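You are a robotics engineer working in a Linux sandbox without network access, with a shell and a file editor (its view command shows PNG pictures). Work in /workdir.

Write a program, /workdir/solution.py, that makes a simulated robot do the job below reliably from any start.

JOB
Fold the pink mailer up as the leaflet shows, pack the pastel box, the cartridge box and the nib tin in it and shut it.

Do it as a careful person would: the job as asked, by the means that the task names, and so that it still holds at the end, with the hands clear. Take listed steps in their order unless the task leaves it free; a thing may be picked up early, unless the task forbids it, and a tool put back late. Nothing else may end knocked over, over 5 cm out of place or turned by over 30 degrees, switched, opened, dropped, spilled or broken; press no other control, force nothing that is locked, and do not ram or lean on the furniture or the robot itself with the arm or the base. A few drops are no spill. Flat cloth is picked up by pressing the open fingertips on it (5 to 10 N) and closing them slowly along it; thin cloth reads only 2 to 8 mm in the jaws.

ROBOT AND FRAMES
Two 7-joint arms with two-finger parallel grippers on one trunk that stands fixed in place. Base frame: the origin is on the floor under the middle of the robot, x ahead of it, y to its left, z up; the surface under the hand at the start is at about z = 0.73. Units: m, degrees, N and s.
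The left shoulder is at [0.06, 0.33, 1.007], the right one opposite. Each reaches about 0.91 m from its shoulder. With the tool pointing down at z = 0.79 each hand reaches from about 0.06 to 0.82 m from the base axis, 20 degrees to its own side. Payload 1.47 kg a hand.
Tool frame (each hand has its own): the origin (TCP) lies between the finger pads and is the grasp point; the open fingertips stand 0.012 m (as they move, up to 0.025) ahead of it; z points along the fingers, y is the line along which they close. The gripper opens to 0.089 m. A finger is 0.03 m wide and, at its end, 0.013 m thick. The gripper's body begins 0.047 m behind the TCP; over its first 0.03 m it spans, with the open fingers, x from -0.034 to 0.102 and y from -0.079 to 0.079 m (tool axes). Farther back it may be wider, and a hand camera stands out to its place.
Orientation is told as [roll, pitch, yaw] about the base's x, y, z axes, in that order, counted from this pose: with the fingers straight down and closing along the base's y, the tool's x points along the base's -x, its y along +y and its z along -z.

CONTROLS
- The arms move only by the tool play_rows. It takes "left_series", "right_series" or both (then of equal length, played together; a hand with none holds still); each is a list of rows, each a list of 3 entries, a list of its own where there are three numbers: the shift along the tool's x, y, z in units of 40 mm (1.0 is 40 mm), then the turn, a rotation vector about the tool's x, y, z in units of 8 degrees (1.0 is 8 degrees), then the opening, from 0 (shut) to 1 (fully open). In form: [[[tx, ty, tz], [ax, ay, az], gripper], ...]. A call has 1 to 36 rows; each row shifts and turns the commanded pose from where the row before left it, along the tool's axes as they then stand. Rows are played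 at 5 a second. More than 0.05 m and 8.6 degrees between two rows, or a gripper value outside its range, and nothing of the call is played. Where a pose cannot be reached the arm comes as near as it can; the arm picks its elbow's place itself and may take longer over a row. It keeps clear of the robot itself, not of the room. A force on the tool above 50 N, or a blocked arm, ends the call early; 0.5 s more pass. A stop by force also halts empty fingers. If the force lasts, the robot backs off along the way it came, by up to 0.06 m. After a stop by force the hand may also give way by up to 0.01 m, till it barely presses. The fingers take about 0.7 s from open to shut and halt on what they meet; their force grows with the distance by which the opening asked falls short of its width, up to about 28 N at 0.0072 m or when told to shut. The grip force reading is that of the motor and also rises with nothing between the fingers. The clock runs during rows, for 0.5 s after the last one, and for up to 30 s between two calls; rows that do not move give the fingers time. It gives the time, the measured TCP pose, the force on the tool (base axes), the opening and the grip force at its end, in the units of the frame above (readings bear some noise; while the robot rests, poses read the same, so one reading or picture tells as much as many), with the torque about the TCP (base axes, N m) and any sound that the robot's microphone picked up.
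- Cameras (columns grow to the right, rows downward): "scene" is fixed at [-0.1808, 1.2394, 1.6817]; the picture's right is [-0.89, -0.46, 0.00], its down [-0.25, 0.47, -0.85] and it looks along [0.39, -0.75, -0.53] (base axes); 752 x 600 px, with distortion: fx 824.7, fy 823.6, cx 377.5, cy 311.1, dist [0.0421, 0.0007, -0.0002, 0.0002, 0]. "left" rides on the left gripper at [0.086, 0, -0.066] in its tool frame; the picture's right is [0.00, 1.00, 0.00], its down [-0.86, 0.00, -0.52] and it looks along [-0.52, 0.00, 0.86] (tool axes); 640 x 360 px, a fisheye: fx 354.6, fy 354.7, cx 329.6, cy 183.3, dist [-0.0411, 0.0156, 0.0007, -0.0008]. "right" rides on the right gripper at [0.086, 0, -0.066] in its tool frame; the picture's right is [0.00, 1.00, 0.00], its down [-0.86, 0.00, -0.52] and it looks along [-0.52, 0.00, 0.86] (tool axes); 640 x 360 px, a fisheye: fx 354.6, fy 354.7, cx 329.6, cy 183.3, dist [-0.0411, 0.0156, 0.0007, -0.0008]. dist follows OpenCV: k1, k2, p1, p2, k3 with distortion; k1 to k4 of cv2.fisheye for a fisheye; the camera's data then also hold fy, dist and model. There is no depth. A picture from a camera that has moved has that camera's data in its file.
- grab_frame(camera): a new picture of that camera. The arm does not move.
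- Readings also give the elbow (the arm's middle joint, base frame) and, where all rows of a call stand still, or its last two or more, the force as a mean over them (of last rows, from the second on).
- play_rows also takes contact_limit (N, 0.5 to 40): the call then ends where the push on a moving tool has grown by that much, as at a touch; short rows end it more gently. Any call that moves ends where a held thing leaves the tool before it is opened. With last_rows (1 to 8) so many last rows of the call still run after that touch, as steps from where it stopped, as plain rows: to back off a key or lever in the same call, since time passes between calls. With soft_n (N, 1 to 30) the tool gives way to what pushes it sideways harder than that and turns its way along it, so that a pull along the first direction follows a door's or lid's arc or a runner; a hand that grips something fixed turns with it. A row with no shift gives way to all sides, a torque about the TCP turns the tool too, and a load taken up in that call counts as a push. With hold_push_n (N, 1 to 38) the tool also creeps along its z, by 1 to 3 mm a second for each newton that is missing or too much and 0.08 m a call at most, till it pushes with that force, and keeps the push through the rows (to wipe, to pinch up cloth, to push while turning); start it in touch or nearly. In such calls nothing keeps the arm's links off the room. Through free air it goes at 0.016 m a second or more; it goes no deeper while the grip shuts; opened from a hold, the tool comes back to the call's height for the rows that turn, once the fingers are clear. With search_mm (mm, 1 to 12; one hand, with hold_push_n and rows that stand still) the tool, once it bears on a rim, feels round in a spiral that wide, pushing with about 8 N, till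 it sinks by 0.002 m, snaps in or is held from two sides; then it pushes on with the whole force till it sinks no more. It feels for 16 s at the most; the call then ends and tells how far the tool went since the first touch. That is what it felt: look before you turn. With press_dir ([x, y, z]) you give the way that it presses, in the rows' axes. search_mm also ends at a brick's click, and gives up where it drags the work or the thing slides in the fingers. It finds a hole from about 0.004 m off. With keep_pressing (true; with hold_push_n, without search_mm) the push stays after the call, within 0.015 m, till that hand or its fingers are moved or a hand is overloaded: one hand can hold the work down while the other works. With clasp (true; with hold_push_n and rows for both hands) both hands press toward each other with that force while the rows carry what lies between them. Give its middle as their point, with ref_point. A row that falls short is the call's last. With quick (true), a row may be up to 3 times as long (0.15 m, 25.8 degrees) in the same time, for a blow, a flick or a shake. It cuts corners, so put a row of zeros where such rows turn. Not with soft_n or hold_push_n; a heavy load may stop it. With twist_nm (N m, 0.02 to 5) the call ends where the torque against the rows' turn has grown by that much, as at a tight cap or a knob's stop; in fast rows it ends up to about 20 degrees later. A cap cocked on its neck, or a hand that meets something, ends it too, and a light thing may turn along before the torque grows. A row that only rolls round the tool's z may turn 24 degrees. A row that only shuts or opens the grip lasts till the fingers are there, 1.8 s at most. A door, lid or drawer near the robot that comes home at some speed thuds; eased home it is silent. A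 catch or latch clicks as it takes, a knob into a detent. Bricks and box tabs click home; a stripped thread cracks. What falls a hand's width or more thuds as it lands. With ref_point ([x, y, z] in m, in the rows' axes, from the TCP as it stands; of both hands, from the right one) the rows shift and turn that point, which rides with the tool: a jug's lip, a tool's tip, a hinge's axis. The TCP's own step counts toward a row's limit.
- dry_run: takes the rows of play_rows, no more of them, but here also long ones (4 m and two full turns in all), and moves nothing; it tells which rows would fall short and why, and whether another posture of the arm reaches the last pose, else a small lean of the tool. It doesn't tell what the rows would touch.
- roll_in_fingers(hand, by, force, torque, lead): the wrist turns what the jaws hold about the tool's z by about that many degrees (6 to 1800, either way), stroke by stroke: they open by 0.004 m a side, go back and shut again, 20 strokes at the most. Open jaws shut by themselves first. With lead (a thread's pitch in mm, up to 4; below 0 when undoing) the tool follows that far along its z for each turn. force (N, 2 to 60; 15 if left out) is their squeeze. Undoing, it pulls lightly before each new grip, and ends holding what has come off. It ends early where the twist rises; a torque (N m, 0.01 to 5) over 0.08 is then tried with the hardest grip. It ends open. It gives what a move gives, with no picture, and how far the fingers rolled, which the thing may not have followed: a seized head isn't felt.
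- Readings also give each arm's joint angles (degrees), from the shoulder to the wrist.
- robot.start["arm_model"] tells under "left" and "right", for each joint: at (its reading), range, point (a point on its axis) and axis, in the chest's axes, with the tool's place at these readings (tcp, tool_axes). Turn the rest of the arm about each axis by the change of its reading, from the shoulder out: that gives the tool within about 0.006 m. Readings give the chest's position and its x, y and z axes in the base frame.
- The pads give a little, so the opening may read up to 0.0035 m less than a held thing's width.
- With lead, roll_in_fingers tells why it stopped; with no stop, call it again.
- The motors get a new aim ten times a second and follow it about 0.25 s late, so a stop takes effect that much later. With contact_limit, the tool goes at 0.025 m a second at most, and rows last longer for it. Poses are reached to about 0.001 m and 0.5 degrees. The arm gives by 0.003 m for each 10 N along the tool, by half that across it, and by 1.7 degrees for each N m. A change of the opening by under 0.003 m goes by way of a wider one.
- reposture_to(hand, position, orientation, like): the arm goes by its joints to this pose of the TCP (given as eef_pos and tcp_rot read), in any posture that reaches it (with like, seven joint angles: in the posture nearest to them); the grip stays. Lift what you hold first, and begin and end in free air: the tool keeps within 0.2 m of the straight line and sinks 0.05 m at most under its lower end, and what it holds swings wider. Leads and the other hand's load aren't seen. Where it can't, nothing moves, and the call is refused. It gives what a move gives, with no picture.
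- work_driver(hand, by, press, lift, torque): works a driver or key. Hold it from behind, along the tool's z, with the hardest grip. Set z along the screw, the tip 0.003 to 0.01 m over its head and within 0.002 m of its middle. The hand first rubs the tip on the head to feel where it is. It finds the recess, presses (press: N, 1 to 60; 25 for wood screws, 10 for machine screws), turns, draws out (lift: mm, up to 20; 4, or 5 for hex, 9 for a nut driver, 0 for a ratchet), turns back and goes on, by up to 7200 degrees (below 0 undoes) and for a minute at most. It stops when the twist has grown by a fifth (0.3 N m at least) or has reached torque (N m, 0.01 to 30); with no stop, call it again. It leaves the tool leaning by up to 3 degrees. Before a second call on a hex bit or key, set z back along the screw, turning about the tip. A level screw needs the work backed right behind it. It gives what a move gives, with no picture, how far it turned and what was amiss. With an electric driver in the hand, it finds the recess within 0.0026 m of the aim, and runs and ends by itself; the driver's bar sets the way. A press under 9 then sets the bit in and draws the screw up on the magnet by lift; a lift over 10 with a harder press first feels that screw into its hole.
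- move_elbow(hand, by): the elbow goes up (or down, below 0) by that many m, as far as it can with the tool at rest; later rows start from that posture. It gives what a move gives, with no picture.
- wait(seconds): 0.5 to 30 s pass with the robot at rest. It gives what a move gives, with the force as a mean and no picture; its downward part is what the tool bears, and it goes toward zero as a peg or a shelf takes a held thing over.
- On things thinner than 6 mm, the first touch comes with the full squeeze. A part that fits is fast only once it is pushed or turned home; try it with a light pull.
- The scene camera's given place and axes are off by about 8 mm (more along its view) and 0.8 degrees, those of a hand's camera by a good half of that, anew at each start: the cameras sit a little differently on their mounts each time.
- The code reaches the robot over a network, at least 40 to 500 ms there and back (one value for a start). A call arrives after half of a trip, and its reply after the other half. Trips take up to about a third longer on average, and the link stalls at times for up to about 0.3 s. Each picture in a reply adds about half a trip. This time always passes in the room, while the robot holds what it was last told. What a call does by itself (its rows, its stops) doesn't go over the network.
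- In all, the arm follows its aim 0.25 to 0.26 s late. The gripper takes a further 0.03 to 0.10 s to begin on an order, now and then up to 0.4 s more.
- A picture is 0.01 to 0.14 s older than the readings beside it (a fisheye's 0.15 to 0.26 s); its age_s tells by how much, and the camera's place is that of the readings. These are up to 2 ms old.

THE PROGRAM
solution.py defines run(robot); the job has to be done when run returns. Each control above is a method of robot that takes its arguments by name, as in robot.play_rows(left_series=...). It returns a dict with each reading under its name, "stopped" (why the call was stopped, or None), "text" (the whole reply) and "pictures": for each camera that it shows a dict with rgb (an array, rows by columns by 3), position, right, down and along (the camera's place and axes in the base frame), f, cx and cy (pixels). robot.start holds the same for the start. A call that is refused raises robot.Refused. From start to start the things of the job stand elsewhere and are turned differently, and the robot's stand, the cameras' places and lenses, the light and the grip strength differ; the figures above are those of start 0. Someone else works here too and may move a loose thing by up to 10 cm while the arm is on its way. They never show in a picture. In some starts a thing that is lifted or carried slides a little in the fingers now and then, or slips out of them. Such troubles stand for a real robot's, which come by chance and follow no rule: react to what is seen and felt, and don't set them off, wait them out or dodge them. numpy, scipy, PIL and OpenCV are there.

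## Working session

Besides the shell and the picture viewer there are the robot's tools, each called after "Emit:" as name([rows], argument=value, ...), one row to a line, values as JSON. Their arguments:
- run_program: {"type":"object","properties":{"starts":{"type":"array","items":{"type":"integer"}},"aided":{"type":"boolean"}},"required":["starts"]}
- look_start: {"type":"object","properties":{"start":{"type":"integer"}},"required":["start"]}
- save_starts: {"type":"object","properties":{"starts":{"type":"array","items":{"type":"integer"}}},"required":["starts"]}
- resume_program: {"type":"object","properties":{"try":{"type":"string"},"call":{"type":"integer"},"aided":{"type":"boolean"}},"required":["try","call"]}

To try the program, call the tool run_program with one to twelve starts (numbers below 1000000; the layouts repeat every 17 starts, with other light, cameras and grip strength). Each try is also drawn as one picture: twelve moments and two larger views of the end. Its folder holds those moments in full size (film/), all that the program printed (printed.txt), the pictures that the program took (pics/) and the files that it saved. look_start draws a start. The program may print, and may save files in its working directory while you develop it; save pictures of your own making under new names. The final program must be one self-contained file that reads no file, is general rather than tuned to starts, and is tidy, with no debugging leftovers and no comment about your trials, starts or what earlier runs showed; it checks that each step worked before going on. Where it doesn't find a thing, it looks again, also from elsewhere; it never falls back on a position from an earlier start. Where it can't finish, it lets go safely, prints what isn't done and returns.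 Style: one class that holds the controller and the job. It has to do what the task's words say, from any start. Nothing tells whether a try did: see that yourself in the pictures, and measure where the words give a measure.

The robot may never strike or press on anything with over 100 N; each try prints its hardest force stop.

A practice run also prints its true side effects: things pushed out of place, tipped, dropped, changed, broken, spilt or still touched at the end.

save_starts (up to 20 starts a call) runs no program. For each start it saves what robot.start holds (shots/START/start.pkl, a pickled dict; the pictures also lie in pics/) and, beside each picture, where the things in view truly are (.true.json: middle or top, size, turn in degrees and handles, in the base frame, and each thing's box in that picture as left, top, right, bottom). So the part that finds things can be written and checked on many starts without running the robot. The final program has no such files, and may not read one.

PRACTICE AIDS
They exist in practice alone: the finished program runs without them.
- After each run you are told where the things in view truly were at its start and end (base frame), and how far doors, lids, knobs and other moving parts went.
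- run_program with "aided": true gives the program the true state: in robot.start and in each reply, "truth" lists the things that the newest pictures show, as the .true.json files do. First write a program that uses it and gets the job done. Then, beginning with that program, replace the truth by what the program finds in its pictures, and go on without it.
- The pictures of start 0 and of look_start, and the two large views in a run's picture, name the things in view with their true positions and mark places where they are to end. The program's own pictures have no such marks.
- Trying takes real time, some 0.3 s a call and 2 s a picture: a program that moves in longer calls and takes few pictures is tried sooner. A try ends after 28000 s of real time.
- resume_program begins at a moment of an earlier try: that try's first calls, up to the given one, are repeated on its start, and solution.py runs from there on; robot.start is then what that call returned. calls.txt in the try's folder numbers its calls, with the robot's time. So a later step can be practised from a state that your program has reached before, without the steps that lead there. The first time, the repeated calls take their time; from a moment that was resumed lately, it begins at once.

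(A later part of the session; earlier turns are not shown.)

Emit:
run_program(starts=[302,303,304,305,306,307,308,309,310,311,312,313])

```text
start 302: the program ran to its end; ended at 979 s after 404 calls; force stops 0; side effects: none; picture: runs/159_start302/film.png
truly, at the start (base frame, m): pink mailer middle [0.56, -0.286, 0.731], turned -166.0 degrees; pastel box middle [0.414, -0.02, 0.739], turned -45.0 degrees; pink mailer inside top [0.561, -0.29, 0.733], turned -166.0 degrees; cartridge box middle [0.725, 0.02, 0.738], turned -134.0 degrees; nib tin middle [0.526, 0.037, 0.738], turned -84.0 degrees; pink mailer right outer wall middle [0.448, -0.314, 0.731], turned to -0.0 degrees (shut 90.0, open 0.0); pink mailer right back ear middle [0.475, -0.384, 0.731], turned to 0.0 degrees (shut 90.0, open 0.0); pink mailer right wall top middle [0.418, -0.321, 0.731], turned to -0.0 degrees (shut 90.0, open 0.0); teal art marker cap middle [0.52, 0.189, 0.74], turned 82.0 degrees; pink mailer right inner wall middle [0.389, -0.328, 0.731], turned to -0.0 degrees (shut 90.0, open 0.0); pink mailer back wall middle [0.579, -0.36, 0.731], turned to -0.0 degrees (shut 90.0, open 0.0); pink mailer right front ear middle [0.439, -0.238, 0.731], turned to -0.0 degrees (shut 90.0, open 0.0); pink mailer right lid wing middle [0.503, -0.456, 0.731], turned to 0.0 degrees (shut 90.0, open 0.0); orange art marker cap middle [0.536, 0.241, 0.74], turned 89.0 degrees; yellow art marker cap middle [0.429, 0.185, 0.74], turned 102.0 degrees; pink mailer front wall middle [0.542, -0.212, 0.731], turned to 0.0 degrees (shut 90.0, open 0.0)
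truly, at the end (base frame, m): pink mailer middle [0.49, -0.075, 0.731], turned -92.0 degrees; pastel box middle [0.488, -0.078, 0.742], turned -3.0 degrees; pink mailer inside top [0.494, -0.075, 0.733], turned -92.0 degrees; cartridge box middle [0.48, -0.123, 0.741], turned -3.0 degrees; nib tin middle [0.48, -0.031, 0.741], turned 177.0 degrees; pink mailer lid middle [0.49, -0.075, 0.784], turned to 91.4 degrees (shut 90.0, open 0.0); pink mailer left wall top middle [0.493, 0.01, 0.787], turned to 78.7 degrees (shut 90.0, open 0.0); pink mailer front wall middle [0.441, -0.073, 0.759], turned to 89.1 degrees (shut 90.0, open 0.0); pink mailer tuck flap middle [0.444, -0.073, 0.758], turned to 88.1 degrees (shut 90.0, open 0.0); pink mailer left lid wing middle [0.494, 0.001, 0.764], turned to 93.8 degrees (shut 90.0, open 0.0); pink mailer left inner wall middle [0.493, 0.007, 0.761], turned to 100.4 degrees (shut 90.0, open 0.0); pink mailer left front ear middle [0.465, 0.011, 0.758], turned to 89.4 degrees (shut 90.0, open 0.0); pink mailer left outer wall middle [0.493, 0.014, 0.759], turned to 89.6 degrees (shut 90.0, open 0.0); pink mailer right wall top middle [0.487, -0.16, 0.787], turned to 79.1 degrees (shut 90.0, open 0.0); pink mailer back wall middle [0.538, -0.076, 0.759], turned to 91.4 degrees (shut 90.0, open 0.0); pink mailer right lid wing middle [0.489, -0.15, 0.764], turned to 93.7 degrees (shut 90.0, open 0.0)
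truly, parts that move: pink mailer right outer wall turns from 90 (shut) to 0 (open) degrees: -0 at the start, -0 to 90.5 on the way, 89.6 at the end; pink mailer right back ear turns from 90 (shut) to 0 (open) degrees: 0 at the start, -39.1 to 148.2 on the way, 89.4 at the end; pink mailer right wall top turns from 90 (shut) to 0 (open) degrees: -0 at the start, -0 to 82.4 on the way, 79.1 at the end; pink mailer right inner wall turns from 90 (shut) to 0 (open) degrees: -0 at the start, -0 to 123.8 on the way, 100 at the end; pink mailer back wall turns from 90 (shut) to 0 (open) degrees: -0 at the start, -0 to 92.8 on the way, 91.4 at the end; pink mailer right front ear turns from 90 (shut) to 0 (open) degrees: -0 at the start, -27.9 to 170.6 on the way, 89.4 at the end; pink mailer right lid wing turns from 90 (shut) to 0 (open) degrees: 0 at the start, 0 to 172 on the way, 93.7 at the end; pink mailer front wall turns from 90 (shut) to 0 (open) degrees: 0 at the start, 0 to 146.7 on the way, 89.1 at the end
DONE 10

start 303: the program ran to its end; ended at 870 s after 369 calls; force stops 0; side effects: none; picture: runs/159_start303/film.png
truly, at the start (base frame, m): pink mailer middle [0.468, -0.264, 0.731], turned -63.0 degrees; pastel box middle [0.477, 0.057, 0.739], turned -98.0 degrees; pink mailer inside top [0.471, -0.262, 0.733], turned -63.0 degrees; cartridge box middle [0.57, -0.007, 0.738], turned 43.0 degrees; nib tin middle [0.672, -0.024, 0.738], turned -162.0 degrees; pink mailer right front ear middle [0.449, -0.393, 0.731], turned to -0.0 degrees (shut 90.0, open 0.0); pink mailer right outer wall middle [0.52, -0.367, 0.731], turned to -0.0 degrees (shut 90.0, open 0.0); pink mailer right wall top middle [0.534, -0.395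, 0.731], turned to -0.0 degrees (shut 90.0, open 0.0); pink mailer right inner wall middle [0.548, -0.422, 0.731], turned to -0.0 degrees (shut 90.0, open 0.0); yellow art marker cap middle [0.429, 0.185, 0.74], turned 102.0 degrees; teal art marker cap middle [0.52, 0.189, 0.74], turned 82.0 degrees; album spacer middle [0.47, -0.545, 0.747], turned -90.0 degrees; album spacer middle [0.514, -0.545, 0.747], turned -90.0 degrees; pink mailer right back ear middle [0.583, -0.325, 0.731], turned to 0.0 degrees (shut 90.0, open 0.0); album spacer middle [0.426, -0.545, 0.747], turned -90.0 degrees; pink mailer front wall middle [0.4, -0.298, 0.731], turned to 0.0 degrees (shut 90.0, open 0.0)
truly, at the end (base frame, m): pink mailer middle [0.494, -0.079, 0.731], turned -92.0 degrees; pastel box middle [0.494, -0.079, 0.742], turned 177.0 degrees; pink mailer inside top [0.498, -0.079, 0.733], turned -92.0 degrees; cartridge box middle [0.485, -0.125, 0.741], turned -3.0 degrees; nib tin middle [0.488, -0.034, 0.741], turned 177.0 degrees; pink mailer lid middle [0.495, -0.079, 0.784], turned to 91.4 degrees (shut 90.0, open 0.0); pink mailer left wall top middle [0.497, 0.007, 0.787], turned to 78.7 degrees (shut 90.0, open 0.0); pink mailer front wall middle [0.445, -0.077, 0.759], turned to 89.1 degrees (shut 90.0, open 0.0); pink mailer tuck flap middle [0.448, -0.077, 0.758], turned to 88.1 degrees (shut 90.0, open 0.0); pink mailer left lid wing middle [0.498, -0.003, 0.764], turned to 93.5 degrees (shut 90.0, open 0.0); pink mailer left front ear middle [0.469, 0.007, 0.758], turned to 89.4 degrees (shut 90.0, open 0.0); pink mailer left inner wall middle [0.497, 0.003, 0.761], turned to 100.4 degrees (shut 90.0, open 0.0); pink mailer left outer wall middle [0.497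, 0.01, 0.759], turned to 89.6 degrees (shut 90.0, open 0.0); pink mailer right wall top middle [0.492, -0.164, 0.787], turned to 81.8 degrees (shut 90.0, open 0.0); pink mailer back wall middle [0.543, -0.08, 0.759], turned to 91.4 degrees (shut 90.0, open 0.0); pink mailer right lid wing middle [0.493, -0.154, 0.764], turned to 93.6 degrees (shut 90.0, open 0.0)
truly, parts that move: pink mailer right front ear turns from 90 (shut) to 0 (open) degrees: -0 at the start, -27.7 to 171.4 on the way, 89.4 at the end; pink mailer right outer wall turns from 90 (shut) to 0 (open) degrees: -0 at the start, -0 to 90.5 on the way, 89.5 at the end; pink mailer right wall top turns from 90 (shut) to 0 (open) degrees: -0 at the start, -0 to 84.8 on the way, 81.8 at the end; pink mailer right inner wall turns from 90 (shut) to 0 (open) degrees: -0 at the start, -0 to 124.3 on the way, 97.3 at the end; pink mailer right back ear turns from 90 (shut) to 0 (open) degrees: 0 at the start, -39.4 to 147.6 on the way, 89.6 at the end; pink mailer front wall turns from 90 (shut) to 0 (open) degrees: 0 at the start, -0.1 to 146.1 on the way, 89.1 at the end; pink mailer left front ear turns from 90 (shut) to 0 (open) degrees: -0 at the start, -27.7 to 171.9 on the way, 89.4 at the end; pink mailer left outer wall turns from 90 (shut) to 0 (open) degrees: -0 at the start, -12.9 to 90.5 on the way, 89.6 at the end
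DONE 10

start 304: the program ran to its end; ended at 1003 s after 381 calls; force stops 0; side effects: none; picture: runs/159_start304/film.png
truly, at the start (base frame, m): pink mailer middle [0.474, -0.134, 0.731], turned -18.0 degrees; pastel box middle [0.407, 0.253, 0.739], turned 125.0 degrees; pink mailer inside top [0.475, -0.13, 0.733], turned -18.0 degrees; cartridge box middle [0.408, 0.164, 0.738], turned -15.0 degrees; nib tin middle [0.527, 0.145, 0.738], turned -148.0 degrees; yellow art marker cap middle [0.428, 0.336, 0.74], turned 102.0 degrees; pink mailer left lid wing middle [0.428, 0.04, 0.731], turned to 0.0 degrees (shut 90.0, open 0.0); pink mailer back wall middle [0.497, -0.061, 0.731], turned to -0.0 degrees (shut 90.0, open 0.0); pink mailer left outer wall middle [0.364, -0.098, 0.731], turned to -0.0 degrees (shut 90.0, open 0.0); pink mailer tuck flap middle [0.542, 0.078, 0.731], turned to -0.0 degrees (shut 90.0, open 0.0); pink mailer front wall middle [0.451, -0.206, 0.731], turned to 0.0 degrees (shut 90.0, open 0.0); teal art marker cap middle [0.52, 0.339, 0.74], turned 82.0 degrees; pink mailer left back ear middle [0.396, -0.03, 0.731], turned to 0.0 degrees (shut 90.0, open 0.0); pink mailer left front ear middle [0.35, -0.173, 0.731], turned to -0.0 degrees (shut 90.0, open 0.0); pink mailer left wall top middle [0.334, -0.089, 0.731], turned to -0.0 degrees (shut 90.0, open 0.0); blue art marker cap middle [0.407, 0.386, 0.74], turned 102.0 degrees
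truly, at the end (base frame, m): pink mailer middle [0.495, -0.023, 0.731], turned -92.0 degrees; pastel box middle [0.49, -0.025, 0.742], turned -2.0 degrees; pink mailer inside top [0.499, -0.023, 0.733], turned -92.0 degrees; cartridge box middle [0.484, -0.071, 0.741], turned -3.0 degrees; nib tin middle [0.485, 0.021, 0.741], turned 177.0 degrees; pink mailer lid middle [0.495, -0.023, 0.784], turned to 91.4 degrees (shut 90.0, open 0.0); pink mailer left wall top middle [0.497, 0.062, 0.787], turned to 79.6 degrees (shut 90.0, open 0.0); pink mailer front wall middle [0.445, -0.022, 0.759], turned to 89.0 degrees (shut 90.0, open 0.0); pink mailer tuck flap middle [0.448, -0.022, 0.758], turned to 88.1 degrees (shut 90.0, open 0.0); pink mailer left lid wing middle [0.498, 0.052, 0.764], turned to 94.3 degrees (shut 90.0, open 0.0); pink mailer left front ear middle [0.469, 0.063, 0.758], turned to 89.4 degrees (shut 90.0, open 0.0); pink mailer left inner wall middle [0.497, 0.058, 0.761], turned to 99.5 degrees (shut 90.0, open 0.0); pink mailer left outer wall middle [0.497, 0.065, 0.759], turned to 89.6 degrees (shut 90.0, open 0.0); pink mailer right wall top middle [0.492, -0.108, 0.787], turned to 81.3 degrees (shut 90.0, open 0.0); pink mailer back wall middle [0.543, -0.025, 0.759], turned to 91.4 degrees (shut 90.0, open 0.0); pink mailer right lid wing middle [0.493, -0.098, 0.764], turned to 95.0 degrees (shut 90.0, open 0.0)
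truly, parts that move: pink mailer left lid wing turns from 90 (shut) to 0 (open) degrees: 0 at the start, 0 to 172 on the way, 94.3 at the end; pink mailer back wall turns from 90 (shut) to 0 (open) degrees: -0 at the start, -0.2 to 92.8 on the way, 91.4 at the end; pink mailer left outer wall turns from 90 (shut) to 0 (open) degrees: -0 at the start, -13.4 to 90.5 on the way, 89.6 at the end; pink mailer tuck flap turns from 90 (shut) to 0 (open) degrees: -0 at the start, -0.3 to 110.7 on the way, 88.1 at the end; pink mailer front wall turns from 90 (shut) to 0 (open) degrees: 0 at the start, -0.1 to 146.6 on the way, 89 at the end; pink mailer left back ear turns from 90 (shut) to 0 (open) degrees: 0 at the start, -37.7 to 145.9 on the way, 89.4 at the end; pink mailer left front ear turns from 90 (shut) to 0 (open) degrees: -0 at the start, -27.9 to 172 on the way, 89.4 at the end; pink mailer left wall top turns from 90 (shut) to 0 (open) degrees: -0 at the start, -0.2 to 83.6 on the way, 79.6 at the end
DONE 10

start 305: the program ran to its end; ended at 1295 s after 477 calls; force stops 0; side effects: none; picture: runs/159_start305/film.png
truly, at the start (base frame, m): pink mailer middle [0.554, -0.183, 0.732], turned 45.0 degrees; pastel box middle [0.329, 0.118, 0.739], turned 135.0 degrees; pink mailer inside top [0.551, -0.181, 0.734], turned 45.0 degrees; cartridge box middle [0.324, -0.17, 0.738], turned 38.0 degrees; nib tin middle [0.509, 0.168, 0.738], turned 154.0 degrees; pink mailer right lid wing middle [0.514, -0.008, 0.732], turned to 0.5 degrees (shut 90.0, open 0.0); teal art marker cap middle [0.42, 0.239, 0.74], turned 82.0 degrees; pink mailer tuck flap middle [0.396, -0.027, 0.732], turned to 0.3 degrees (shut 90.0, open 0.0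); pink mailer left back ear middle [0.426, -0.206, 0.732], turned to 0.4 degrees (shut 90.0, open 0.0); pink mailer left inner wall middle [0.43, -0.309, 0.732], turned to 0.2 degrees (shut 90.0, open 0.0); pink mailer left wall top middle [0.451, -0.288, 0.732], turned to -0.1 degrees (shut 90.0, open 0.0); yellow art marker cap middle [0.328, 0.236, 0.74], turned 102.0 degrees; pink mailer left outer wall middle [0.473, -0.266, 0.732], turned to -0.1 degrees (shut 90.0, open 0.0); pink mailer lid middle [0.447, -0.077, 0.732], turned to 0.3 degrees (shut 90.0, open 0.0); orange art marker cap middle [0.436, 0.291, 0.74], turned 89.0 degrees; pink mailer left lid wing middle [0.378, -0.146, 0.732], turned to 0.6 degrees (shut 90.0, open 0.0)
truly, at the end (base frame, m): pink mailer middle [0.495, -0.027, 0.731], turned -92.0 degrees; pastel box middle [0.491, -0.029, 0.742], turned 177.0 degrees; pink mailer inside top [0.499, -0.027, 0.733], turned -92.0 degrees; cartridge box middle [0.484, -0.075, 0.741], turned 177.0 degrees; nib tin middle [0.486, 0.017, 0.741], turned 178.0 degrees; pink mailer lid middle [0.495, -0.027, 0.784], turned to 91.4 degrees (shut 90.0, open 0.0); pink mailer left wall top middle [0.497, 0.058, 0.787], turned to 76.6 degrees (shut 90.0, open 0.0); pink mailer front wall middle [0.445, -0.025, 0.759], turned to 89.1 degrees (shut 90.0, open 0.0); pink mailer tuck flap middle [0.448, -0.025, 0.758], turned to 88.1 degrees (shut 90.0, open 0.0); pink mailer left lid wing middle [0.498, 0.048, 0.764], turned to 94.6 degrees (shut 90.0, open 0.0); pink mailer left inner wall middle [0.497, 0.055, 0.761], turned to 102.4 degrees (shut 90.0, open 0.0); pink mailer left front ear middle [0.469, 0.059, 0.758], turned to 89.4 degrees (shut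 90.0, open 0.0); pink mailer left outer wall middle [0.497, 0.062, 0.759], turned to 89.6 degrees (shut 90.0, open 0.0); pink mailer right wall top middle [0.492, -0.112, 0.787], turned to 78.2 degrees (shut 90.0, open 0.0); pink mailer back wall middle [0.543, -0.028, 0.759], turned to 91.4 degrees (shut 90.0, open 0.0); pink mailer right lid wing middle [0.493, -0.102, 0.764], turned to 94.4 degrees (shut 90.0, open 0.0)
truly, parts that move: pink mailer right lid wing turns from 90 (shut) to 0 (open) degrees: 0.5 at the start, 0.5 to 172 on the way, 94.4 at the end; pink mailer tuck flap turns from 90 (shut) to 0 (open) degrees: 0.3 at the start, -0 to 111.1 on the way, 88.1 at the end; pink mailer left back ear turns from 90 (shut) to 0 (open) degrees: 0.4 at the start, -36.4 to 146 on the way, 89.4 at the end; pink mailer left inner wall turns from 90 (shut) to 0 (open) degrees: 0.2 at the start, 0.1 to 122.8 on the way, 102.4 at the end; pink mailer left wall top turns from 90 (shut) to 0 (open) degrees: -0.1 at the start, -0.3 to 80.3 on the way, 76.6 at the end; pink mailer left outer wall turns from 90 (shut) to 0 (open) degrees: -0.1 at the start, -10.1 to 90.5 on the way, 89.6 at the end; pink mailer lid turns from 90 (shut) to 0 (open) degrees: 0.3 at the start, -4.9 to 91.4 on the way, 91.4 at the end; pink mailer left lid wing turns from 90 (shut) to 0 (open) degrees: 0.6 at the start, 0 to 172 on the way, 94.6 at the end
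DONE 10

start 306: the program ran to its end; ended at 1062 s after 368 calls; force stops 0; side effects: none; picture: runs/159_start306/film.png
truly, at the start (base frame, m): pink mailer middle [0.336, -0.126, 0.731], turned -103.0 degrees; pastel box middle [0.499, 0.161, 0.739], turned -111.0 degrees; pink mailer inside top [0.34, -0.126, 0.733], turned -103.0 degrees; cartridge box middle [0.599, 0.105, 0.738], turned -114.0 degrees; nib tin middle [0.302, 0.188, 0.738], turned -58.0 degrees; pink mailer tuck flap middle [0.553, -0.175, 0.731], turned to -0.0 degrees (shut 90.0, open 0.0); pink mailer lid middle [0.484, -0.159, 0.731], turned to -0.0 degrees (shut 90.0, open 0.0); pink mailer right lid wing middle [0.463, -0.254, 0.731], turned to 0.0 degrees (shut 90.0, open 0.0); teal art marker cap middle [0.42, 0.289, 0.74], turned 82.0 degrees; orange art marker cap middle [0.436, 0.341, 0.74], turned 89.0 degrees; pink mailer back wall middle [0.411, -0.143, 0.731], turned to -0.0 degrees (shut 90.0, open 0.0); pink mailer right back ear middle [0.386, -0.246, 0.731], turned to 0.0 degrees (shut 90.0, open 0.0); pink mailer left lid wing middle [0.506, -0.065, 0.731], turned to 0.0 degrees (shut 90.0, open 0.0); purple art marker cap middle [0.43, 0.392, 0.74], turned 98.0 degrees; yellow art marker cap middle [0.328, 0.286, 0.74], turned 102.0 degrees; pink mailer left back ear middle [0.433, -0.039, 0.731], turned to 0.0 degrees (shut 90.0, open 0.0)
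truly, at the end (base frame, m): pink mailer middle [0.495, -0.02, 0.731], turned -90.0 degrees; pastel box middle [0.491, -0.024, 0.742], turned 179.0 degrees; pink mailer inside top [0.499, -0.02, 0.733], turned -90.0 degrees; cartridge box middle [0.484, -0.069, 0.741], turned 179.0 degrees; nib tin middle [0.482, 0.022, 0.741], turned 0.0 degrees; pink mailer lid middle [0.495, -0.02, 0.784], turned to 91.4 degrees (shut 90.0, open 0.0); pink mailer left wall top middle [0.495, 0.065, 0.787], turned to 78.2 degrees (shut 90.0, open 0.0); pink mailer front wall middle [0.445, -0.02, 0.759], turned to 88.1 degrees (shut 90.0, open 0.0); pink mailer tuck flap middle [0.448, -0.02, 0.758], turned to 88.1 degrees (shut 90.0, open 0.0); pink mailer left lid wing middle [0.496, 0.055, 0.764], turned to 94.6 degrees (shut 90.0, open 0.0); pink mailer left front ear middle [0.466, 0.065, 0.758], turned to 89.4 degrees (shut 90.0, open 0.0); pink mailer left inner wall middle [0.495, 0.061, 0.761], turned to 100.9 degrees (shut 90.0, open 0.0); pink mailer left outer wall middle [0.495, 0.068, 0.759], turned to 89.6 degrees (shut 90.0, open 0.0); pink mailer right wall top middle [0.494, -0.106, 0.787], turned to 81.7 degrees (shut 90.0, open 0.0); pink mailer back wall middle [0.543, -0.021, 0.759], turned to 91.4 degrees (shut 90.0, open 0.0); pink mailer right lid wing middle [0.495, -0.096, 0.764], turned to 95.0 degrees (shut 90.0, open 0.0)
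truly, parts that move: pink mailer tuck flap turns from 90 (shut) to 0 (open) degrees: -0 at the start, -0 to 110.5 on the way, 88.1 at the end; pink mailer lid turns from 90 (shut) to 0 (open) degrees: -0 at the start, -4.3 to 91.4 on the way, 91.4 at the end; pink mailer right lid wing turns from 90 (shut) to 0 (open) degrees: 0 at the start, 0 to 172 on the way, 95 at the end; pink mailer back wall turns from 90 (shut) to 0 (open) degrees: -0 at the start, -0 to 92.8 on the way, 91.4 at the end; pink mailer right back ear turns from 90 (shut) to 0 (open) degrees: 0 at the start, -38.7 to 146.8 on the way, 89.4 at the end; pink mailer left lid wing turns from 90 (shut) to 0 (open) degrees: 0 at the start, 0 to 172 on the way, 94.6 at the end; pink mailer left back ear turns from 90 (shut) to 0 (open) degrees: 0 at the start, -37.1 to 144.8 on the way, 89.4 at the end; pink mailer left inner wall turns from 90 (shut) to 0 (open) degrees: -0 at the start, -0 to 123.8 on the way, 100.9 at the end
DONE 10

start 307: the program ran to its end; ended at 1003 s after 396 calls; force stops 0; side effects: none; picture: runs/159_start307/film.png
truly, at the start (base frame, m): pink mailer middle [0.638, -0.342, 0.731], turned -170.0 degrees; pastel box middle [0.448, 0.005, 0.739], turned 169.0 degrees; pink mailer inside top [0.639, -0.346, 0.733], turned -170.0 degrees; cartridge box middle [0.75, -0.039, 0.738], turned -73.0 degrees; nib tin middle [0.592, -0.019, 0.738], turned -21.0 degrees; yellow art marker cap middle [0.479, 0.135, 0.74], turned 102.0 degrees; blue art marker cap middle [0.457, 0.186, 0.74], turned 102.0 degrees; teal art marker cap middle [0.57, 0.139, 0.74], turned 82.0 degrees; pink mailer right inner wall middle [0.464, -0.372, 0.731], turned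 to -0.0 degrees (shut 90.0, open 0.0); pink mailer right wall top middle [0.493, -0.367, 0.731], turned to -0.0 degrees (shut 90.0, open 0.0); orange art marker cap middle [0.586, 0.191, 0.74], turned 89.0 degrees; red art marker cap middle [0.467, 0.247, 0.74], turned 87.0 degrees; pink mailer right outer wall middle [0.524, -0.362, 0.731], turned to -0.0 degrees (shut 90.0, open 0.0); pink mailer right front ear middle [0.52, -0.286, 0.731], turned to -0.0 degrees (shut 90.0, open 0.0); pink mailer right back ear middle [0.546, -0.434, 0.731], turned to 0.0 degrees (shut 90.0, open 0.0); purple art marker cap middle [0.58, 0.242, 0.74], turned 98.0 degrees
truly, at the end (base frame, m): pink mailer middle [0.484, -0.142, 0.731], turned -92.0 degrees; pink mailer lid middle [0.484, -0.142, 0.784], turned to 91.4 degrees (shut 90.0, open 0.0); pink mailer right wall top middle [0.481, -0.228, 0.787], turned to 80.9 degrees (shut 90.0, open 0.0); pink mailer front wall middle [0.434, -0.141, 0.759], turned to 89.1 degrees (shut 90.0, open 0.0); pink mailer tuck flap middle [0.437, -0.141, 0.758], turned to 88.1 degrees (shut 90.0, open 0.0); pink mailer right lid wing middle [0.482, -0.218, 0.764], turned to 94.2 degrees (shut 90.0, open 0.0); pink mailer right inner wall middle [0.481, -0.224, 0.761], turned to 98.2 degrees (shut 90.0, open 0.0); pink mailer right outer wall middle [0.481, -0.231, 0.759], turned to 89.6 degrees (shut 90.0, open 0.0); pink mailer left wall top middle [0.487, -0.057, 0.787], turned to 80.0 degrees (shut 90.0, open 0.0); pink mailer back wall middle [0.532, -0.144, 0.759], turned to 91.4 degrees (shut 90.0, open 0.0); pink mailer left lid wing middle [0.487, -0.067, 0.764], turned to 94.3 degrees (shut 90.0, open 0.0); pink mailer left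 inner wall middle [0.487, -0.061, 0.761], turned to 99.1 degrees (shut 90.0, open 0.0); pink mailer left outer wall middle [0.487, -0.054, 0.759], turned to 89.6 degrees (shut 90.0, open 0.0); yellow art marker cap middle [0.479, 0.135, 0.74], turned 102.0 degrees; blue art marker cap middle [0.457, 0.186, 0.74], turned 102.0 degrees; teal art marker cap middle [0.57, 0.139, 0.74], turned 82.0 degrees
truly, parts that move: pink mailer right inner wall turns from 90 (shut) to 0 (open) degrees: -0 at the start, -0 to 123.7 on the way, 98.2 at the end; pink mailer right wall top turns from 90 (shut) to 0 (open) degrees: -0 at the start, -0 to 84.3 on the way, 80.9 at the end; pink mailer right outer wall turns from 90 (shut) to 0 (open) degrees: -0 at the start, -0 to 90.5 on the way, 89.6 at the end; pink mailer right front ear turns from 90 (shut) to 0 (open) degrees: -0 at the start, -25.6 to 171.6 on the way, 89.4 at the end; pink mailer right back ear turns from 90 (shut) to 0 (open) degrees: 0 at the start, -39.2 to 148.3 on the way, 89.4 at the end; pink mailer right lid wing turns from 90 (shut) to 0 (open) degrees: 0 at the start, 0 to 172 on the way, 94.2 at the end; pink mailer front wall turns from 90 (shut) to 0 (open) degrees: 0 at the start, -0.1 to 145.4 on the way, 89.1 at the end; pink mailer left front ear turns from 90 (shut) to 0 (open) degrees: -0 at the start, -25.6 to 171.2 on the way, 89.4 at the end
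DONE 10

start 308: the program ran to its end; ended at 523 s after 220 calls; force stops 0; side effects: none; picture: runs/159_start308/film.png
truly, at the start (base frame, m): pink mailer middle [0.591, -0.082, 0.731], turned 137.0 degrees; pastel box middle [0.474, 0.207, 0.739], turned 110.0 degrees; pink mailer inside top [0.588, -0.085, 0.733], turned 137.0 degrees; cartridge box middle [0.796, 0.192, 0.738], turned 99.0 degrees; nib tin middle [0.591, 0.153, 0.738], turned 88.0 degrees; pink mailer right lid wing middle [0.416, -0.126, 0.731], turned to 0.0 degrees (shut 90.0, open 0.0); pink mailer lid middle [0.487, -0.192, 0.731], turned to -0.0 degrees (shut 90.0, open 0.0); pink mailer tuck flap middle [0.438, -0.244, 0.731], turned to -0.0 degrees (shut 90.0, open 0.0); pink mailer right back ear middle [0.462, -0.064, 0.731], turned to 0.0 degrees (shut 90.0, open 0.0); pink mailer back wall middle [0.538, -0.138, 0.731], turned to -0.0 degrees (shut 90.0, open 0.0); yellow art marker cap middle [0.478, 0.286, 0.74], turned 102.0 degrees; pink mailer left lid wing middle [0.557, -0.259, 0.731], turned to 0.0 degrees (shut 90.0, open 0.0); pink mailer right inner wall middle [0.462, 0.04, 0.731], turned to -0.0 degrees (shut 90.0, open 0.0); pink mailer right outer wall middle [0.506, -0.002, 0.731], turned to -0.0 degrees (shut 90.0, open 0.0); blue art marker cap middle [0.457, 0.336, 0.74], turned 102.0 degrees; pink mailer left back ear middle [0.616, -0.209, 0.731], turned to 0.0 degrees (shut 90.0, open 0.0)
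truly, at the end (base frame, m): pink mailer middle [0.565, -0.102, 0.732], turned 160.0 degrees; pastel box middle [0.683, 0.378, 0.739], turned -90.0 degrees; pink mailer inside top [0.564, -0.105, 0.733], turned 160.0 degrees; cartridge box middle [0.726, 0.21, 0.738], turned 91.0 degrees; nib tin middle [0.675, 0.289, 0.738], turned -90.0 degrees; pink art marker cap middle [0.456, 0.442, 0.74], turned 103.0 degrees; red art marker cap middle [0.467, 0.397, 0.74], turned 87.0 degrees; blue art marker cap middle [0.457, 0.336, 0.74], turned 102.0 degrees; pink mailer lid middle [0.512, -0.243, 0.732], turned to 0.0 degrees (shut 90.0, open 0.0); pink mailer back wall middle [0.538, -0.173, 0.732], turned to -0.0 degrees (shut 90.0, open 0.0); pink mailer left lid wing middle [0.603, -0.277, 0.732], turned to 0.0 degrees (shut 90.0, open 0.0); pink mailer left back ear middle [0.638, -0.209, 0.732], turned to 0.1 degrees (shut 90.0, open 0.0); pink mailer tuck flap middle [0.487, -0.31, 0.731], turned to 0.0 degrees (shut 90.0, open 0.0); yellow art marker cap middle [0.478, 0.286, 0.74], turned 102.0 degrees; pink mailer right lid wing middle [0.421, -0.21, 0.732], turned to 0.1 degrees (shut 90.0, open 0.0); green art marker cap middle [0.579, 0.446, 0.74], turned 80.0 degrees
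truly, parts that move: pink mailer right lid wing turns from 90 (shut) to 0 (open) degrees: 0 at the start, 0 to 0.1 on the way, 0.1 at the end; pink mailer lid turns from 90 (shut) to 0 (open) degrees: -0 at the start, -0 to -0 on the way, 0 at the end; pink mailer tuck flap turns from 90 (shut) to 0 (open) degrees: -0 at the start, -0 to -0 on the way, 0 at the end; pink mailer right back ear turns from 90 (shut) to 0 (open) degrees: 0 at the start, 0 to 0 on the way, 0 at the end; pink mailer back wall turns from 90 (shut) to 0 (open) degrees: -0 at the start, -0 to -0 on the way, -0 at the end; pink mailer left lid wing turns from 90 (shut) to 0 (open) degrees: 0 at the start, 0 to 0 on the way, 0 at the end; pink mailer right inner wall turns from 90 (shut) to 0 (open) degrees: -0 at the start, -0 to -0 on the way, 0 at the end; pink mailer right outer wall turns from 90 (shut) to 0 (open) degrees: -0 at the start, -0 to -0 on the way, 0 at the end
FAILED laying the blank out RuntimeError('the blank did not come to the front of the table')

start 309: the program ran to its end; ended at 1028 s after 434 calls; force stops 1, the hardest at 50 N; side effects: none; picture: runs/159_start309/film.png
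truly, at the start (base frame, m): pink mailer middle [0.592, -0.103, 0.732], turned 139.0 degrees; pastel box middle [0.47, 0.104, 0.739], turned -73.0 degrees; pink mailer inside top [0.59, -0.106, 0.734], turned 139.0 degrees; cartridge box middle [0.673, -0.003, 0.738], turned 89.0 degrees; nib tin middle [0.614, 0.153, 0.738], turned 45.0 degrees; pink mailer lid middle [0.493, -0.218, 0.732], turned to 0.1 degrees (shut 90.0, open 0.0); pink mailer tuck flap middle [0.446, -0.271, 0.732], turned to 0.1 degrees (shut 90.0, open 0.0); yellow art marker cap middle [0.428, 0.186, 0.74], turned 102.0 degrees; pink mailer left lid wing middle [0.566, -0.281, 0.732], turned to 0.3 degrees (shut 90.0, open 0.0); blue art marker cap middle [0.407, 0.236, 0.74], turned 102.0 degrees; pink mailer back wall middle [0.542, -0.161, 0.732], turned to 0.9 degrees (shut 90.0, open 0.0); teal art marker cap middle [0.52, 0.189, 0.74], turned 82.0 degrees; pink mailer right lid wing middle [0.42, -0.154, 0.732], turned to 0.2 degrees (shut 90.0, open 0.0); pink mailer left back ear middle [0.623, -0.229, 0.732], turned to 0.2 degrees (shut 90.0, open 0.0); orange art marker cap middle [0.536, 0.241, 0.74], turned 89.0 degrees; red art marker cap middle [0.417, 0.297, 0.74], turned 87.0 degrees
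truly, at the end (base frame, m): pink mailer middle [0.5, -0.075, 0.731], turned -92.0 degrees; pastel box middle [0.496, -0.076, 0.742], turned -3.0 degrees; pink mailer inside top [0.504, -0.075, 0.733], turned -92.0 degrees; cartridge box middle [0.492, -0.122, 0.741], turned 178.0 degrees; nib tin middle [0.492, -0.032, 0.741], turned 177.0 degrees; pink mailer lid middle [0.501, -0.075, 0.784], turned to 91.4 degrees (shut 90.0, open 0.0); pink mailer left wall top middle [0.503, 0.01, 0.787], turned to 79.6 degrees (shut 90.0, open 0.0); pink mailer front wall middle [0.451, -0.073, 0.759], turned to 89.1 degrees (shut 90.0, open 0.0); pink mailer tuck flap middle [0.454, -0.074, 0.758], turned to 88.1 degrees (shut 90.0, open 0.0); pink mailer left lid wing middle [0.504, 0.001, 0.764], turned to 93.4 degrees (shut 90.0, open 0.0); pink mailer left front ear middle [0.475, 0.011, 0.758], turned to 89.4 degrees (shut 90.0, open 0.0); pink mailer left inner wall middle [0.503, 0.006, 0.761], turned to 99.5 degrees (shut 90.0, open 0.0); pink mailer left outer wall middle [0.503, 0.013, 0.759], turned to 89.6 degrees (shut 90.0, open 0.0); pink mailer right wall top middle [0.497, -0.16, 0.787], turned to 82.0 degrees (shut 90.0, open 0.0); pink mailer back wall middle [0.549, -0.077, 0.759], turned to 91.4 degrees (shut 90.0, open 0.0); pink mailer right lid wing middle [0.498, -0.151, 0.764], turned to 93.8 degrees (shut 90.0, open 0.0)
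truly, parts that move: pink mailer lid turns from 90 (shut) to 0 (open) degrees: 0.1 at the start, -5 to 91.4 on the way, 91.4 at the end; pink mailer tuck flap turns from 90 (shut) to 0 (open) degrees: 0.1 at the start, -1.1 to 118.6 on the way, 88.1 at the end; pink mailer left lid wing turns from 90 (shut) to 0 (open) degrees: 0.3 at the start, 0.3 to 172 on the way, 93.4 at the end; pink mailer back wall turns from 90 (shut) to 0 (open) degrees: 0.9 at the start, -0.2 to 92.8 on the way, 91.4 at the end; pink mailer right lid wing turns from 90 (shut) to 0 (open) degrees: 0.2 at the start, 0.2 to 172 on the way, 93.8 at the end; pink mailer left back ear turns from 90 (shut) to 0 (open) degrees: 0.2 at the start, -38.2 to 146.2 on the way, 89.4 at the end; pink mailer right back ear turns from 90 (shut) to 0 (open) degrees: 0.1 at the start, -39.2 to 148.8 on the way, 89.4 at the end; pink mailer left outer wall turns from 90 (shut) to 0 (open) degrees: -0 at the start, -13.1 to 90.5 on the way, 89.6 at the end
DONE 10

start 310: the program ran to its end; ended at 487 s after 208 calls; force stops 1, the hardest at 50 N; side effects: none; picture: runs/159_start310/film.png
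truly, at the start (base frame, m): pink mailer middle [0.539, -0.137, 0.731], turned -76.0 degrees; pastel box middle [0.48, 0.156, 0.739], turned 63.0 degrees; pink mailer inside top [0.543, -0.136, 0.733], turned -76.0 degrees; cartridge box middle [0.624, 0.083, 0.738], turned -16.0 degrees; nib tin middle [0.734, 0.051, 0.738], turned -31.0 degrees; yellow art marker cap middle [0.478, 0.236, 0.74], turned 102.0 degrees; pink mailer front wall middle [0.465, -0.156, 0.731], turned to 0.0 degrees (shut 90.0, open 0.0); blue art marker cap middle [0.457, 0.286, 0.74], turned 102.0 degrees; pink mailer left inner wall middle [0.497, 0.034, 0.731], turned to -0.0 degrees (shut 90.0, open 0.0); pink mailer right front ear middle [0.491, -0.258, 0.731], turned to -0.0 degrees (shut 90.0, open 0.0); teal art marker cap middle [0.57, 0.239, 0.74], turned 82.0 degrees; pink mailer left wall top middle [0.504, 0.005, 0.731], turned to -0.0 degrees (shut 90.0, open 0.0); pink mailer left front ear middle [0.441, -0.052, 0.731], turned to -0.0 degrees (shut 90.0, open 0.0); pink mailer right outer wall middle [0.566, -0.25, 0.731], turned to -0.0 degrees (shut 90.0, open 0.0); red art marker cap middle [0.467, 0.347, 0.74], turned 87.0 degrees; pink mailer left outer wall middle [0.511, -0.025, 0.731], turned to -0.0 degrees (shut 90.0, open 0.0)
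truly, at the end (base frame, m): pink mailer middle [0.462, -0.012, 0.731], turned -78.0 degrees; pastel box middle [0.686, 0.363, 0.739], turned 90.0 degrees; pink mailer inside top [0.466, -0.011, 0.733], turned -78.0 degrees; cartridge box middle [0.686, 0.278, 0.738], turned -90.0 degrees; nib tin middle [0.718, 0.187, 0.738], turned -90.0 degrees; pink mailer right lid wing middle [0.542, -0.095, 0.833], turned to 0.3 degrees (shut 90.0, open 0.0); pink mailer right front ear middle [0.443, -0.103, 0.763], turned to 89.7 degrees (shut 90.0, open 0.0); pink mailer right back ear middle [0.51, -0.091, 0.759], turned to 85.8 degrees (shut 90.0, open 0.0); pink mailer lid middle [0.523, 0.0, 0.833], turned to -3.8 degrees (shut 90.0, open 0.0); pink mailer tuck flap middle [0.517, -0.001, 0.899], turned to 45.2 degrees (shut 90.0, open 0.0); pink mailer front wall middle [0.406, -0.024, 0.757], turned to 70.6 degrees (shut 90.0, open 0.0); pink mailer right outer wall middle [0.486, -0.126, 0.732], turned to 0.7 degrees (shut 90.0, open 0.0); pink mailer right wall top middle [0.492, -0.156, 0.732], turned to 0.3 degrees (shut 90.0, open 0.0); pink mailer back wall middle [0.513, -0.002, 0.759], turned to 84.5 degrees (shut 90.0, open 0.0); pink mailer right inner wall middle [0.498, -0.185, 0.733], turned to 0.2 degrees (shut 90.0, open 0.0); pink mailer left front ear middle [0.408, 0.064, 0.763], turned to 88.8 degrees (shut 90.0, open 0.0)
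truly, parts that move: pink mailer front wall turns from 90 (shut) to 0 (open) degrees: 0 at the start, 0 to 146.4 on the way, 70.6 at the end; pink mailer left inner wall turns from 90 (shut) to 0 (open) degrees: -0 at the start, -0 to 5.9 on the way, 0.2 at the end; pink mailer right front ear turns from 90 (shut) to 0 (open) degrees: -0 at the start, -27.9 to 171.4 on the way, 89.7 at the end; pink mailer left wall top turns from 90 (shut) to 0 (open) degrees: -0 at the start, -0.3 to 3.4 on the way, -0.2 at the end; pink mailer left front ear turns from 90 (shut) to 0 (open) degrees: -0 at the start, -27.9 to 168.4 on the way, 88.8 at the end; pink mailer right outer wall turns from 90 (shut) to 0 (open) degrees: -0 at the start, -0 to 13.5 on the way, 0.7 at the end; pink mailer left outer wall turns from 90 (shut) to 0 (open) degrees: -0 at the start, -12.5 to 0.5 on the way, -4 at the end; pink mailer right wall top turns from 90 (shut) to 0 (open) degrees: -0 at the start, -0 to 0.4 on the way, 0.3 at the end
FAILED the left wall RuntimeError('the mailer was lost from sight')

start 311: the program ran to its end; ended at 1008 s after 447 calls; force stops 0; side effects: none; picture: runs/159_start311/film.png
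truly, at the start (base frame, m): pink mailer middle [0.635, -0.209, 0.732], turned -112.0 degrees; pastel box middle [0.519, 0.044, 0.739], turned 146.0 degrees; pink mailer inside top [0.639, -0.21, 0.734], turned -112.0 degrees; cartridge box middle [0.692, 0.157, 0.738], turned 72.0 degrees; nib tin middle [0.61, 0.038, 0.738], turned 89.0 degrees; pink mailer right front ear middle [0.526, -0.28, 0.732], turned to 0.8 degrees (shut 90.0, open 0.0); pink mailer right outer wall middle [0.592, -0.317, 0.731], turned to 0.5 degrees (shut 90.0, open 0.0); pink mailer right wall top middle [0.581, -0.345, 0.731], turned to 0.1 degrees (shut 90.0, open 0.0); pink mailer front wall middle [0.564, -0.181, 0.732], turned to 0.1 degrees (shut 90.0, open 0.0); pink mailer right inner wall middle [0.57, -0.373, 0.731], turned to 0.1 degrees (shut 90.0, open 0.0); pink mailer right back ear middle [0.666, -0.335, 0.732], turned to 1.0 degrees (shut 90.0, open 0.0); pink mailer back wall middle [0.706, -0.237, 0.732], turned to -0.1 degrees (shut 90.0, open 0.0); pink mailer left front ear middle [0.605, -0.082, 0.733], turned to -0.1 degrees (shut 90.0, open 0.0); pink mailer right lid wing middle [0.741, -0.355, 0.732], turned to 0.8 degrees (shut 90.0, open 0.0); pink mailer left outer wall middle [0.678, -0.101, 0.733], turned to -0.4 degrees (shut 90.0, open 0.0); pink mailer lid middle [0.776, -0.265, 0.732], turned to 0.2 degrees (shut 90.0, open 0.0)
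truly, at the end (base frame, m): pink mailer middle [0.527, -0.174, 0.731], turned -95.0 degrees; pink mailer lid middle [0.528, -0.174, 0.784], turned to 91.4 degrees (shut 90.0, open 0.0); pink mailer right wall top middle [0.52, -0.259, 0.787], turned to 82.5 degrees (shut 90.0, open 0.0); pink mailer front wall middle [0.477, -0.169, 0.759], turned to 86.8 degrees (shut 90.0, open 0.0); pink mailer tuck flap middle [0.481, -0.17, 0.758], turned to 88.1 degrees (shut 90.0, open 0.0); pink mailer right lid wing middle [0.522, -0.249, 0.764], turned to 93.5 degrees (shut 90.0, open 0.0); pink mailer right front ear middle [0.491, -0.256, 0.759], turned to 89.4 degrees (shut 90.0, open 0.0); pink mailer right inner wall middle [0.521, -0.255, 0.761], turned to 96.7 degrees (shut 90.0, open 0.0); pink mailer right outer wall middle [0.52, -0.262, 0.759], turned to 89.5 degrees (shut 90.0, open 0.0); pink mailer left wall top middle [0.534, -0.089, 0.787], turned to 80.3 degrees (shut 90.0, open 0.0); pink mailer back wall middle [0.576, -0.178, 0.759], turned to 91.4 degrees (shut 90.0, open 0.0); pink mailer left lid wing middle [0.535, -0.098, 0.764], turned to 93.4 degrees (shut 90.0, open 0.0); pink mailer left front ear middle [0.505, -0.086, 0.759], turned to 89.5 degrees (shut 90.0, open 0.0); pink mailer left inner wall middle [0.534, -0.093, 0.761], turned to 98.8 degrees (shut 90.0, open 0.0); pink mailer left outer wall middle [0.535, -0.085, 0.759], turned to 89.6 degrees (shut 90.0, open 0.0); album spacer middle [0.476, -0.488, 0.747], turned -90.0 degrees
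truly, parts that move: pink mailer right front ear turns from 90 (shut) to 0 (open) degrees: 0.8 at the start, -38.3 to 170.4 on the way, 89.4 at the end; pink mailer right outer wall turns from 90 (shut) to 0 (open) degrees: 0.5 at the start, -0.1 to 90.5 on the way, 89.5 at the end; pink mailer right wall top turns from 90 (shut) to 0 (open) degrees: 0.1 at the start, 0.1 to 85.9 on the way, 82.5 at the end; pink mailer front wall turns from 90 (shut) to 0 (open) degrees: 0.1 at the start, -0.2 to 149.1 on the way, 86.8 at the end; pink mailer right inner wall turns from 90 (shut) to 0 (open) degrees: 0.1 at the start, 0 to 123 on the way, 96.7 at the end; pink mailer right back ear turns from 90 (shut) to 0 (open) degrees: 1 at the start, -39.4 to 146.9 on the way, 89.4 at the end; pink mailer back wall turns from 90 (shut) to 0 (open) degrees: -0.1 at the start, -0.1 to 92.8 on the way, 91.4 at the end; pink mailer left front ear turns from 90 (shut) to 0 (open) degrees: -0.1 at the start, -38.3 to 172 on the way, 89.5 at the end
DONE 10

start 312: the program ran to its end; ended at 908 s after 364 calls; force stops 0; side effects: none; picture: runs/159_start312/film.png
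truly, at the start (base frame, m): pink mailer middle [0.61, -0.076, 0.731], turned 153.0 degrees; pastel box middle [0.48, 0.108, 0.739], turned -24.0 degrees; pink mailer inside top [0.609, -0.079, 0.733], turned 153.0 degrees; cartridge box middle [0.742, 0.166, 0.738], turned -146.0 degrees; nib tin middle [0.595, 0.11, 0.738], turned 103.0 degrees; pink mailer right lid wing middle [0.455, -0.166, 0.731], turned to 0.0 degrees (shut 90.0, open 0.0); pink mailer right back ear middle [0.482, -0.094, 0.731], turned to 0.0 degrees (shut 90.0, open 0.0); pink mailer lid middle [0.541, -0.21, 0.731], turned to -0.0 degrees (shut 90.0, open 0.0); pink mailer right outer wall middle [0.507, -0.023, 0.731], turned to -0.0 degrees (shut 90.0, open 0.0); pink mailer right wall top middle [0.48, -0.008, 0.731], turned to -0.0 degrees (shut 90.0, open 0.0); pink mailer back wall middle [0.575, -0.144, 0.731], turned to -0.0 degrees (shut 90.0, open 0.0); yellow art marker cap middle [0.429, 0.235, 0.74], turned 102.0 degrees; pink mailer right inner wall middle [0.453, 0.005, 0.731], turned to -0.0 degrees (shut 90.0, open 0.0); pink mailer tuck flap middle [0.508, -0.274, 0.731], turned to -0.0 degrees (shut 90.0, open 0.0); blue art marker cap middle [0.407, 0.286, 0.74], turned 102.0 degrees; teal art marker cap middle [0.52, 0.239, 0.74], turned 82.0 degrees
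truly, at the end (base frame, m): pink mailer middle [0.488, -0.032, 0.731], turned -89.0 degrees; pastel box middle [0.486, -0.036, 0.742], turned 0.0 degrees; pink mailer inside top [0.492, -0.032, 0.733], turned -89.0 degrees; cartridge box middle [0.479, -0.081, 0.741], turned -180.0 degrees; nib tin middle [0.475, 0.01, 0.741], turned 0.0 degrees; pink mailer lid middle [0.488, -0.032, 0.784], turned to 91.4 degrees (shut 90.0, open 0.0); pink mailer left wall top middle [0.486, 0.053, 0.787], turned to 83.8 degrees (shut 90.0, open 0.0); pink mailer front wall middle [0.438, -0.033, 0.759], turned to 89.1 degrees (shut 90.0, open 0.0); pink mailer tuck flap middle [0.441, -0.033, 0.758], turned to 88.1 degrees (shut 90.0, open 0.0); pink mailer left lid wing middle [0.487, 0.044, 0.764], turned to 93.7 degrees (shut 90.0, open 0.0); pink mailer left front ear middle [0.458, 0.053, 0.758], turned to 89.4 degrees (shut 90.0, open 0.0); pink mailer left inner wall middle [0.486, 0.05, 0.761], turned to 95.4 degrees (shut 90.0, open 0.0); pink mailer left outer wall middle [0.486, 0.057, 0.759], turned to 89.5 degrees (shut 90.0, open 0.0); pink mailer right wall top middle [0.489, -0.117, 0.787], turned to 84.1 degrees (shut 90.0, open 0.0); pink mailer back wall middle [0.536, -0.031, 0.759], turned to 91.4 degrees (shut 90.0, open 0.0); pink mailer right lid wing middle [0.49, -0.108, 0.764], turned to 93.8 degrees (shut 90.0, open 0.0)
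truly, parts that move: pink mailer right lid wing turns from 90 (shut) to 0 (open) degrees: 0 at the start, 0 to 172 on the way, 93.8 at the end; pink mailer right back ear turns from 90 (shut) to 0 (open) degrees: 0 at the start, -36.7 to 145.7 on the way, 89.4 at the end; pink mailer lid turns from 90 (shut) to 0 (open) degrees: -0 at the start, -4.3 to 91.4 on the way, 91.4 at the end; pink mailer right outer wall turns from 90 (shut) to 0 (open) degrees: -0 at the start, -0 to 90.5 on the way, 89.5 at the end; pink mailer right wall top turns from 90 (shut) to 0 (open) degrees: -0 at the start, -0 to 87.2 on the way, 84.1 at the end; pink mailer back wall turns from 90 (shut) to 0 (open) degrees: -0 at the start, -0.1 to 92.8 on the way, 91.4 at the end; pink mailer right inner wall turns from 90 (shut) to 0 (open) degrees: -0 at the start, -0 to 125.4 on the way, 95.1 at the end; pink mailer tuck flap turns from 90 (shut) to 0 (open) degrees: -0 at the start, -0 to 111.2 on the way, 88.1 at the end
DONE 10

start 313: the program ran to its end; ended at 896 s after 385 calls; force stops 0; side effects: none; picture: runs/159_start313/film.png
truly, at the start (base frame, m): pink mailer middle [0.437, -0.103, 0.731], turned 153.0 degrees; pastel box middle [0.569, 0.239, 0.739], turned -79.0 degrees; pink mailer inside top [0.435, -0.107, 0.733], turned 153.0 degrees; cartridge box middle [0.627, 0.059, 0.738], turned 164.0 degrees; nib tin middle [0.417, 0.169, 0.738], turned -126.0 degrees; pink mailer left inner wall middle [0.595, -0.182, 0.731], turned to -0.0 degrees (shut 90.0, open 0.0); pink mailer left wall top middle [0.568, -0.169, 0.731], turned to -0.0 degrees (shut 90.0, open 0.0); pink mailer left outer wall middle [0.541, -0.155, 0.731], turned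 to -0.0 degrees (shut 90.0, open 0.0); pink mailer left front ear middle [0.565, -0.083, 0.731], turned to -0.0 degrees (shut 90.0, open 0.0); pink mailer left back ear middle [0.498, -0.218, 0.731], turned to 0.0 degrees (shut 90.0, open 0.0); mailer leaflet middle [0.806, -0.075, 0.863], turned -83.0 degrees; teal art marker cap middle [0.47, 0.289, 0.74], turned 82.0 degrees; orange art marker cap middle [0.486, 0.341, 0.74], turned 89.0 degrees; yellow art marker cap middle [0.378, 0.286, 0.74], turned 102.0 degrees; pink mailer left lid wing middle [0.456, -0.282, 0.731], turned to 0.0 degrees (shut 90.0, open 0.0); pink mailer front wall middle [0.471, -0.035, 0.731], turned to 0.0 degrees (shut 90.0, open 0.0)
truly, at the end (base frame, m): pink mailer middle [0.488, -0.023, 0.731], turned -91.0 degrees; pastel box middle [0.486, -0.024, 0.742], turned 178.0 degrees; pink mailer inside top [0.492, -0.023, 0.733], turned -91.0 degrees; cartridge box middle [0.479, -0.07, 0.741], turned 178.0 degrees; nib tin middle [0.477, 0.023, 0.741], turned -1.0 degrees; pink mailer lid middle [0.488, -0.023, 0.784], turned to 91.4 degrees (shut 90.0, open 0.0); pink mailer left wall top middle [0.489, 0.062, 0.787], turned to 78.6 degrees (shut 90.0, open 0.0); pink mailer front wall middle [0.438, -0.022, 0.759], turned to 88.2 degrees (shut 90.0, open 0.0); pink mailer tuck flap middle [0.441, -0.022, 0.758], turned to 88.1 degrees (shut 90.0, open 0.0); pink mailer left lid wing middle [0.49, 0.053, 0.764], turned to 93.1 degrees (shut 90.0, open 0.0); pink mailer left front ear middle [0.46, 0.063, 0.758], turned to 89.4 degrees (shut 90.0, open 0.0); pink mailer left inner wall middle [0.489, 0.059, 0.761], turned to 100.5 degrees (shut 90.0, open 0.0); pink mailer left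 outer wall middle [0.489, 0.066, 0.759], turned to 89.6 degrees (shut 90.0, open 0.0); pink mailer right wall top middle [0.487, -0.108, 0.787], turned to 80.3 degrees (shut 90.0, open 0.0); pink mailer back wall middle [0.536, -0.023, 0.759], turned to 91.4 degrees (shut 90.0, open 0.0); pink mailer right lid wing middle [0.488, -0.099, 0.764], turned to 93.5 degrees (shut 90.0, open 0.0)
truly, parts that move: pink mailer left inner wall turns from 90 (shut) to 0 (open) degrees: -0 at the start, -0 to 124.3 on the way, 100.5 at the end; pink mailer left wall top turns from 90 (shut) to 0 (open) degrees: -0 at the start, -0.3 to 82.6 on the way, 78.6 at the end; pink mailer left outer wall turns from 90 (shut) to 0 (open) degrees: -0 at the start, -12.8 to 90.6 on the way, 89.6 at the end; pink mailer left front ear turns from 90 (shut) to 0 (open) degrees: -0 at the start, -27.9 to 170.1 on the way, 89.4 at the end; pink mailer left back ear turns from 90 (shut) to 0 (open) degrees: 0 at the start, -38 to 147.5 on the way, 89.4 at the end; pink mailer left lid wing turns from 90 (shut) to 0 (open) degrees: 0 at the start, 0 to 172 on the way, 93.1 at the end; pink mailer front wall turns from 90 (shut) to 0 (open) degrees: 0 at the start, 0 to 146.4 on the way, 88.2 at the end; pink mailer back wall turns from 90 (shut) to 0 (open) degrees: -0 at the start, -0.4 to 92.8 on the way, 91.4 at the end
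DONE 10
```

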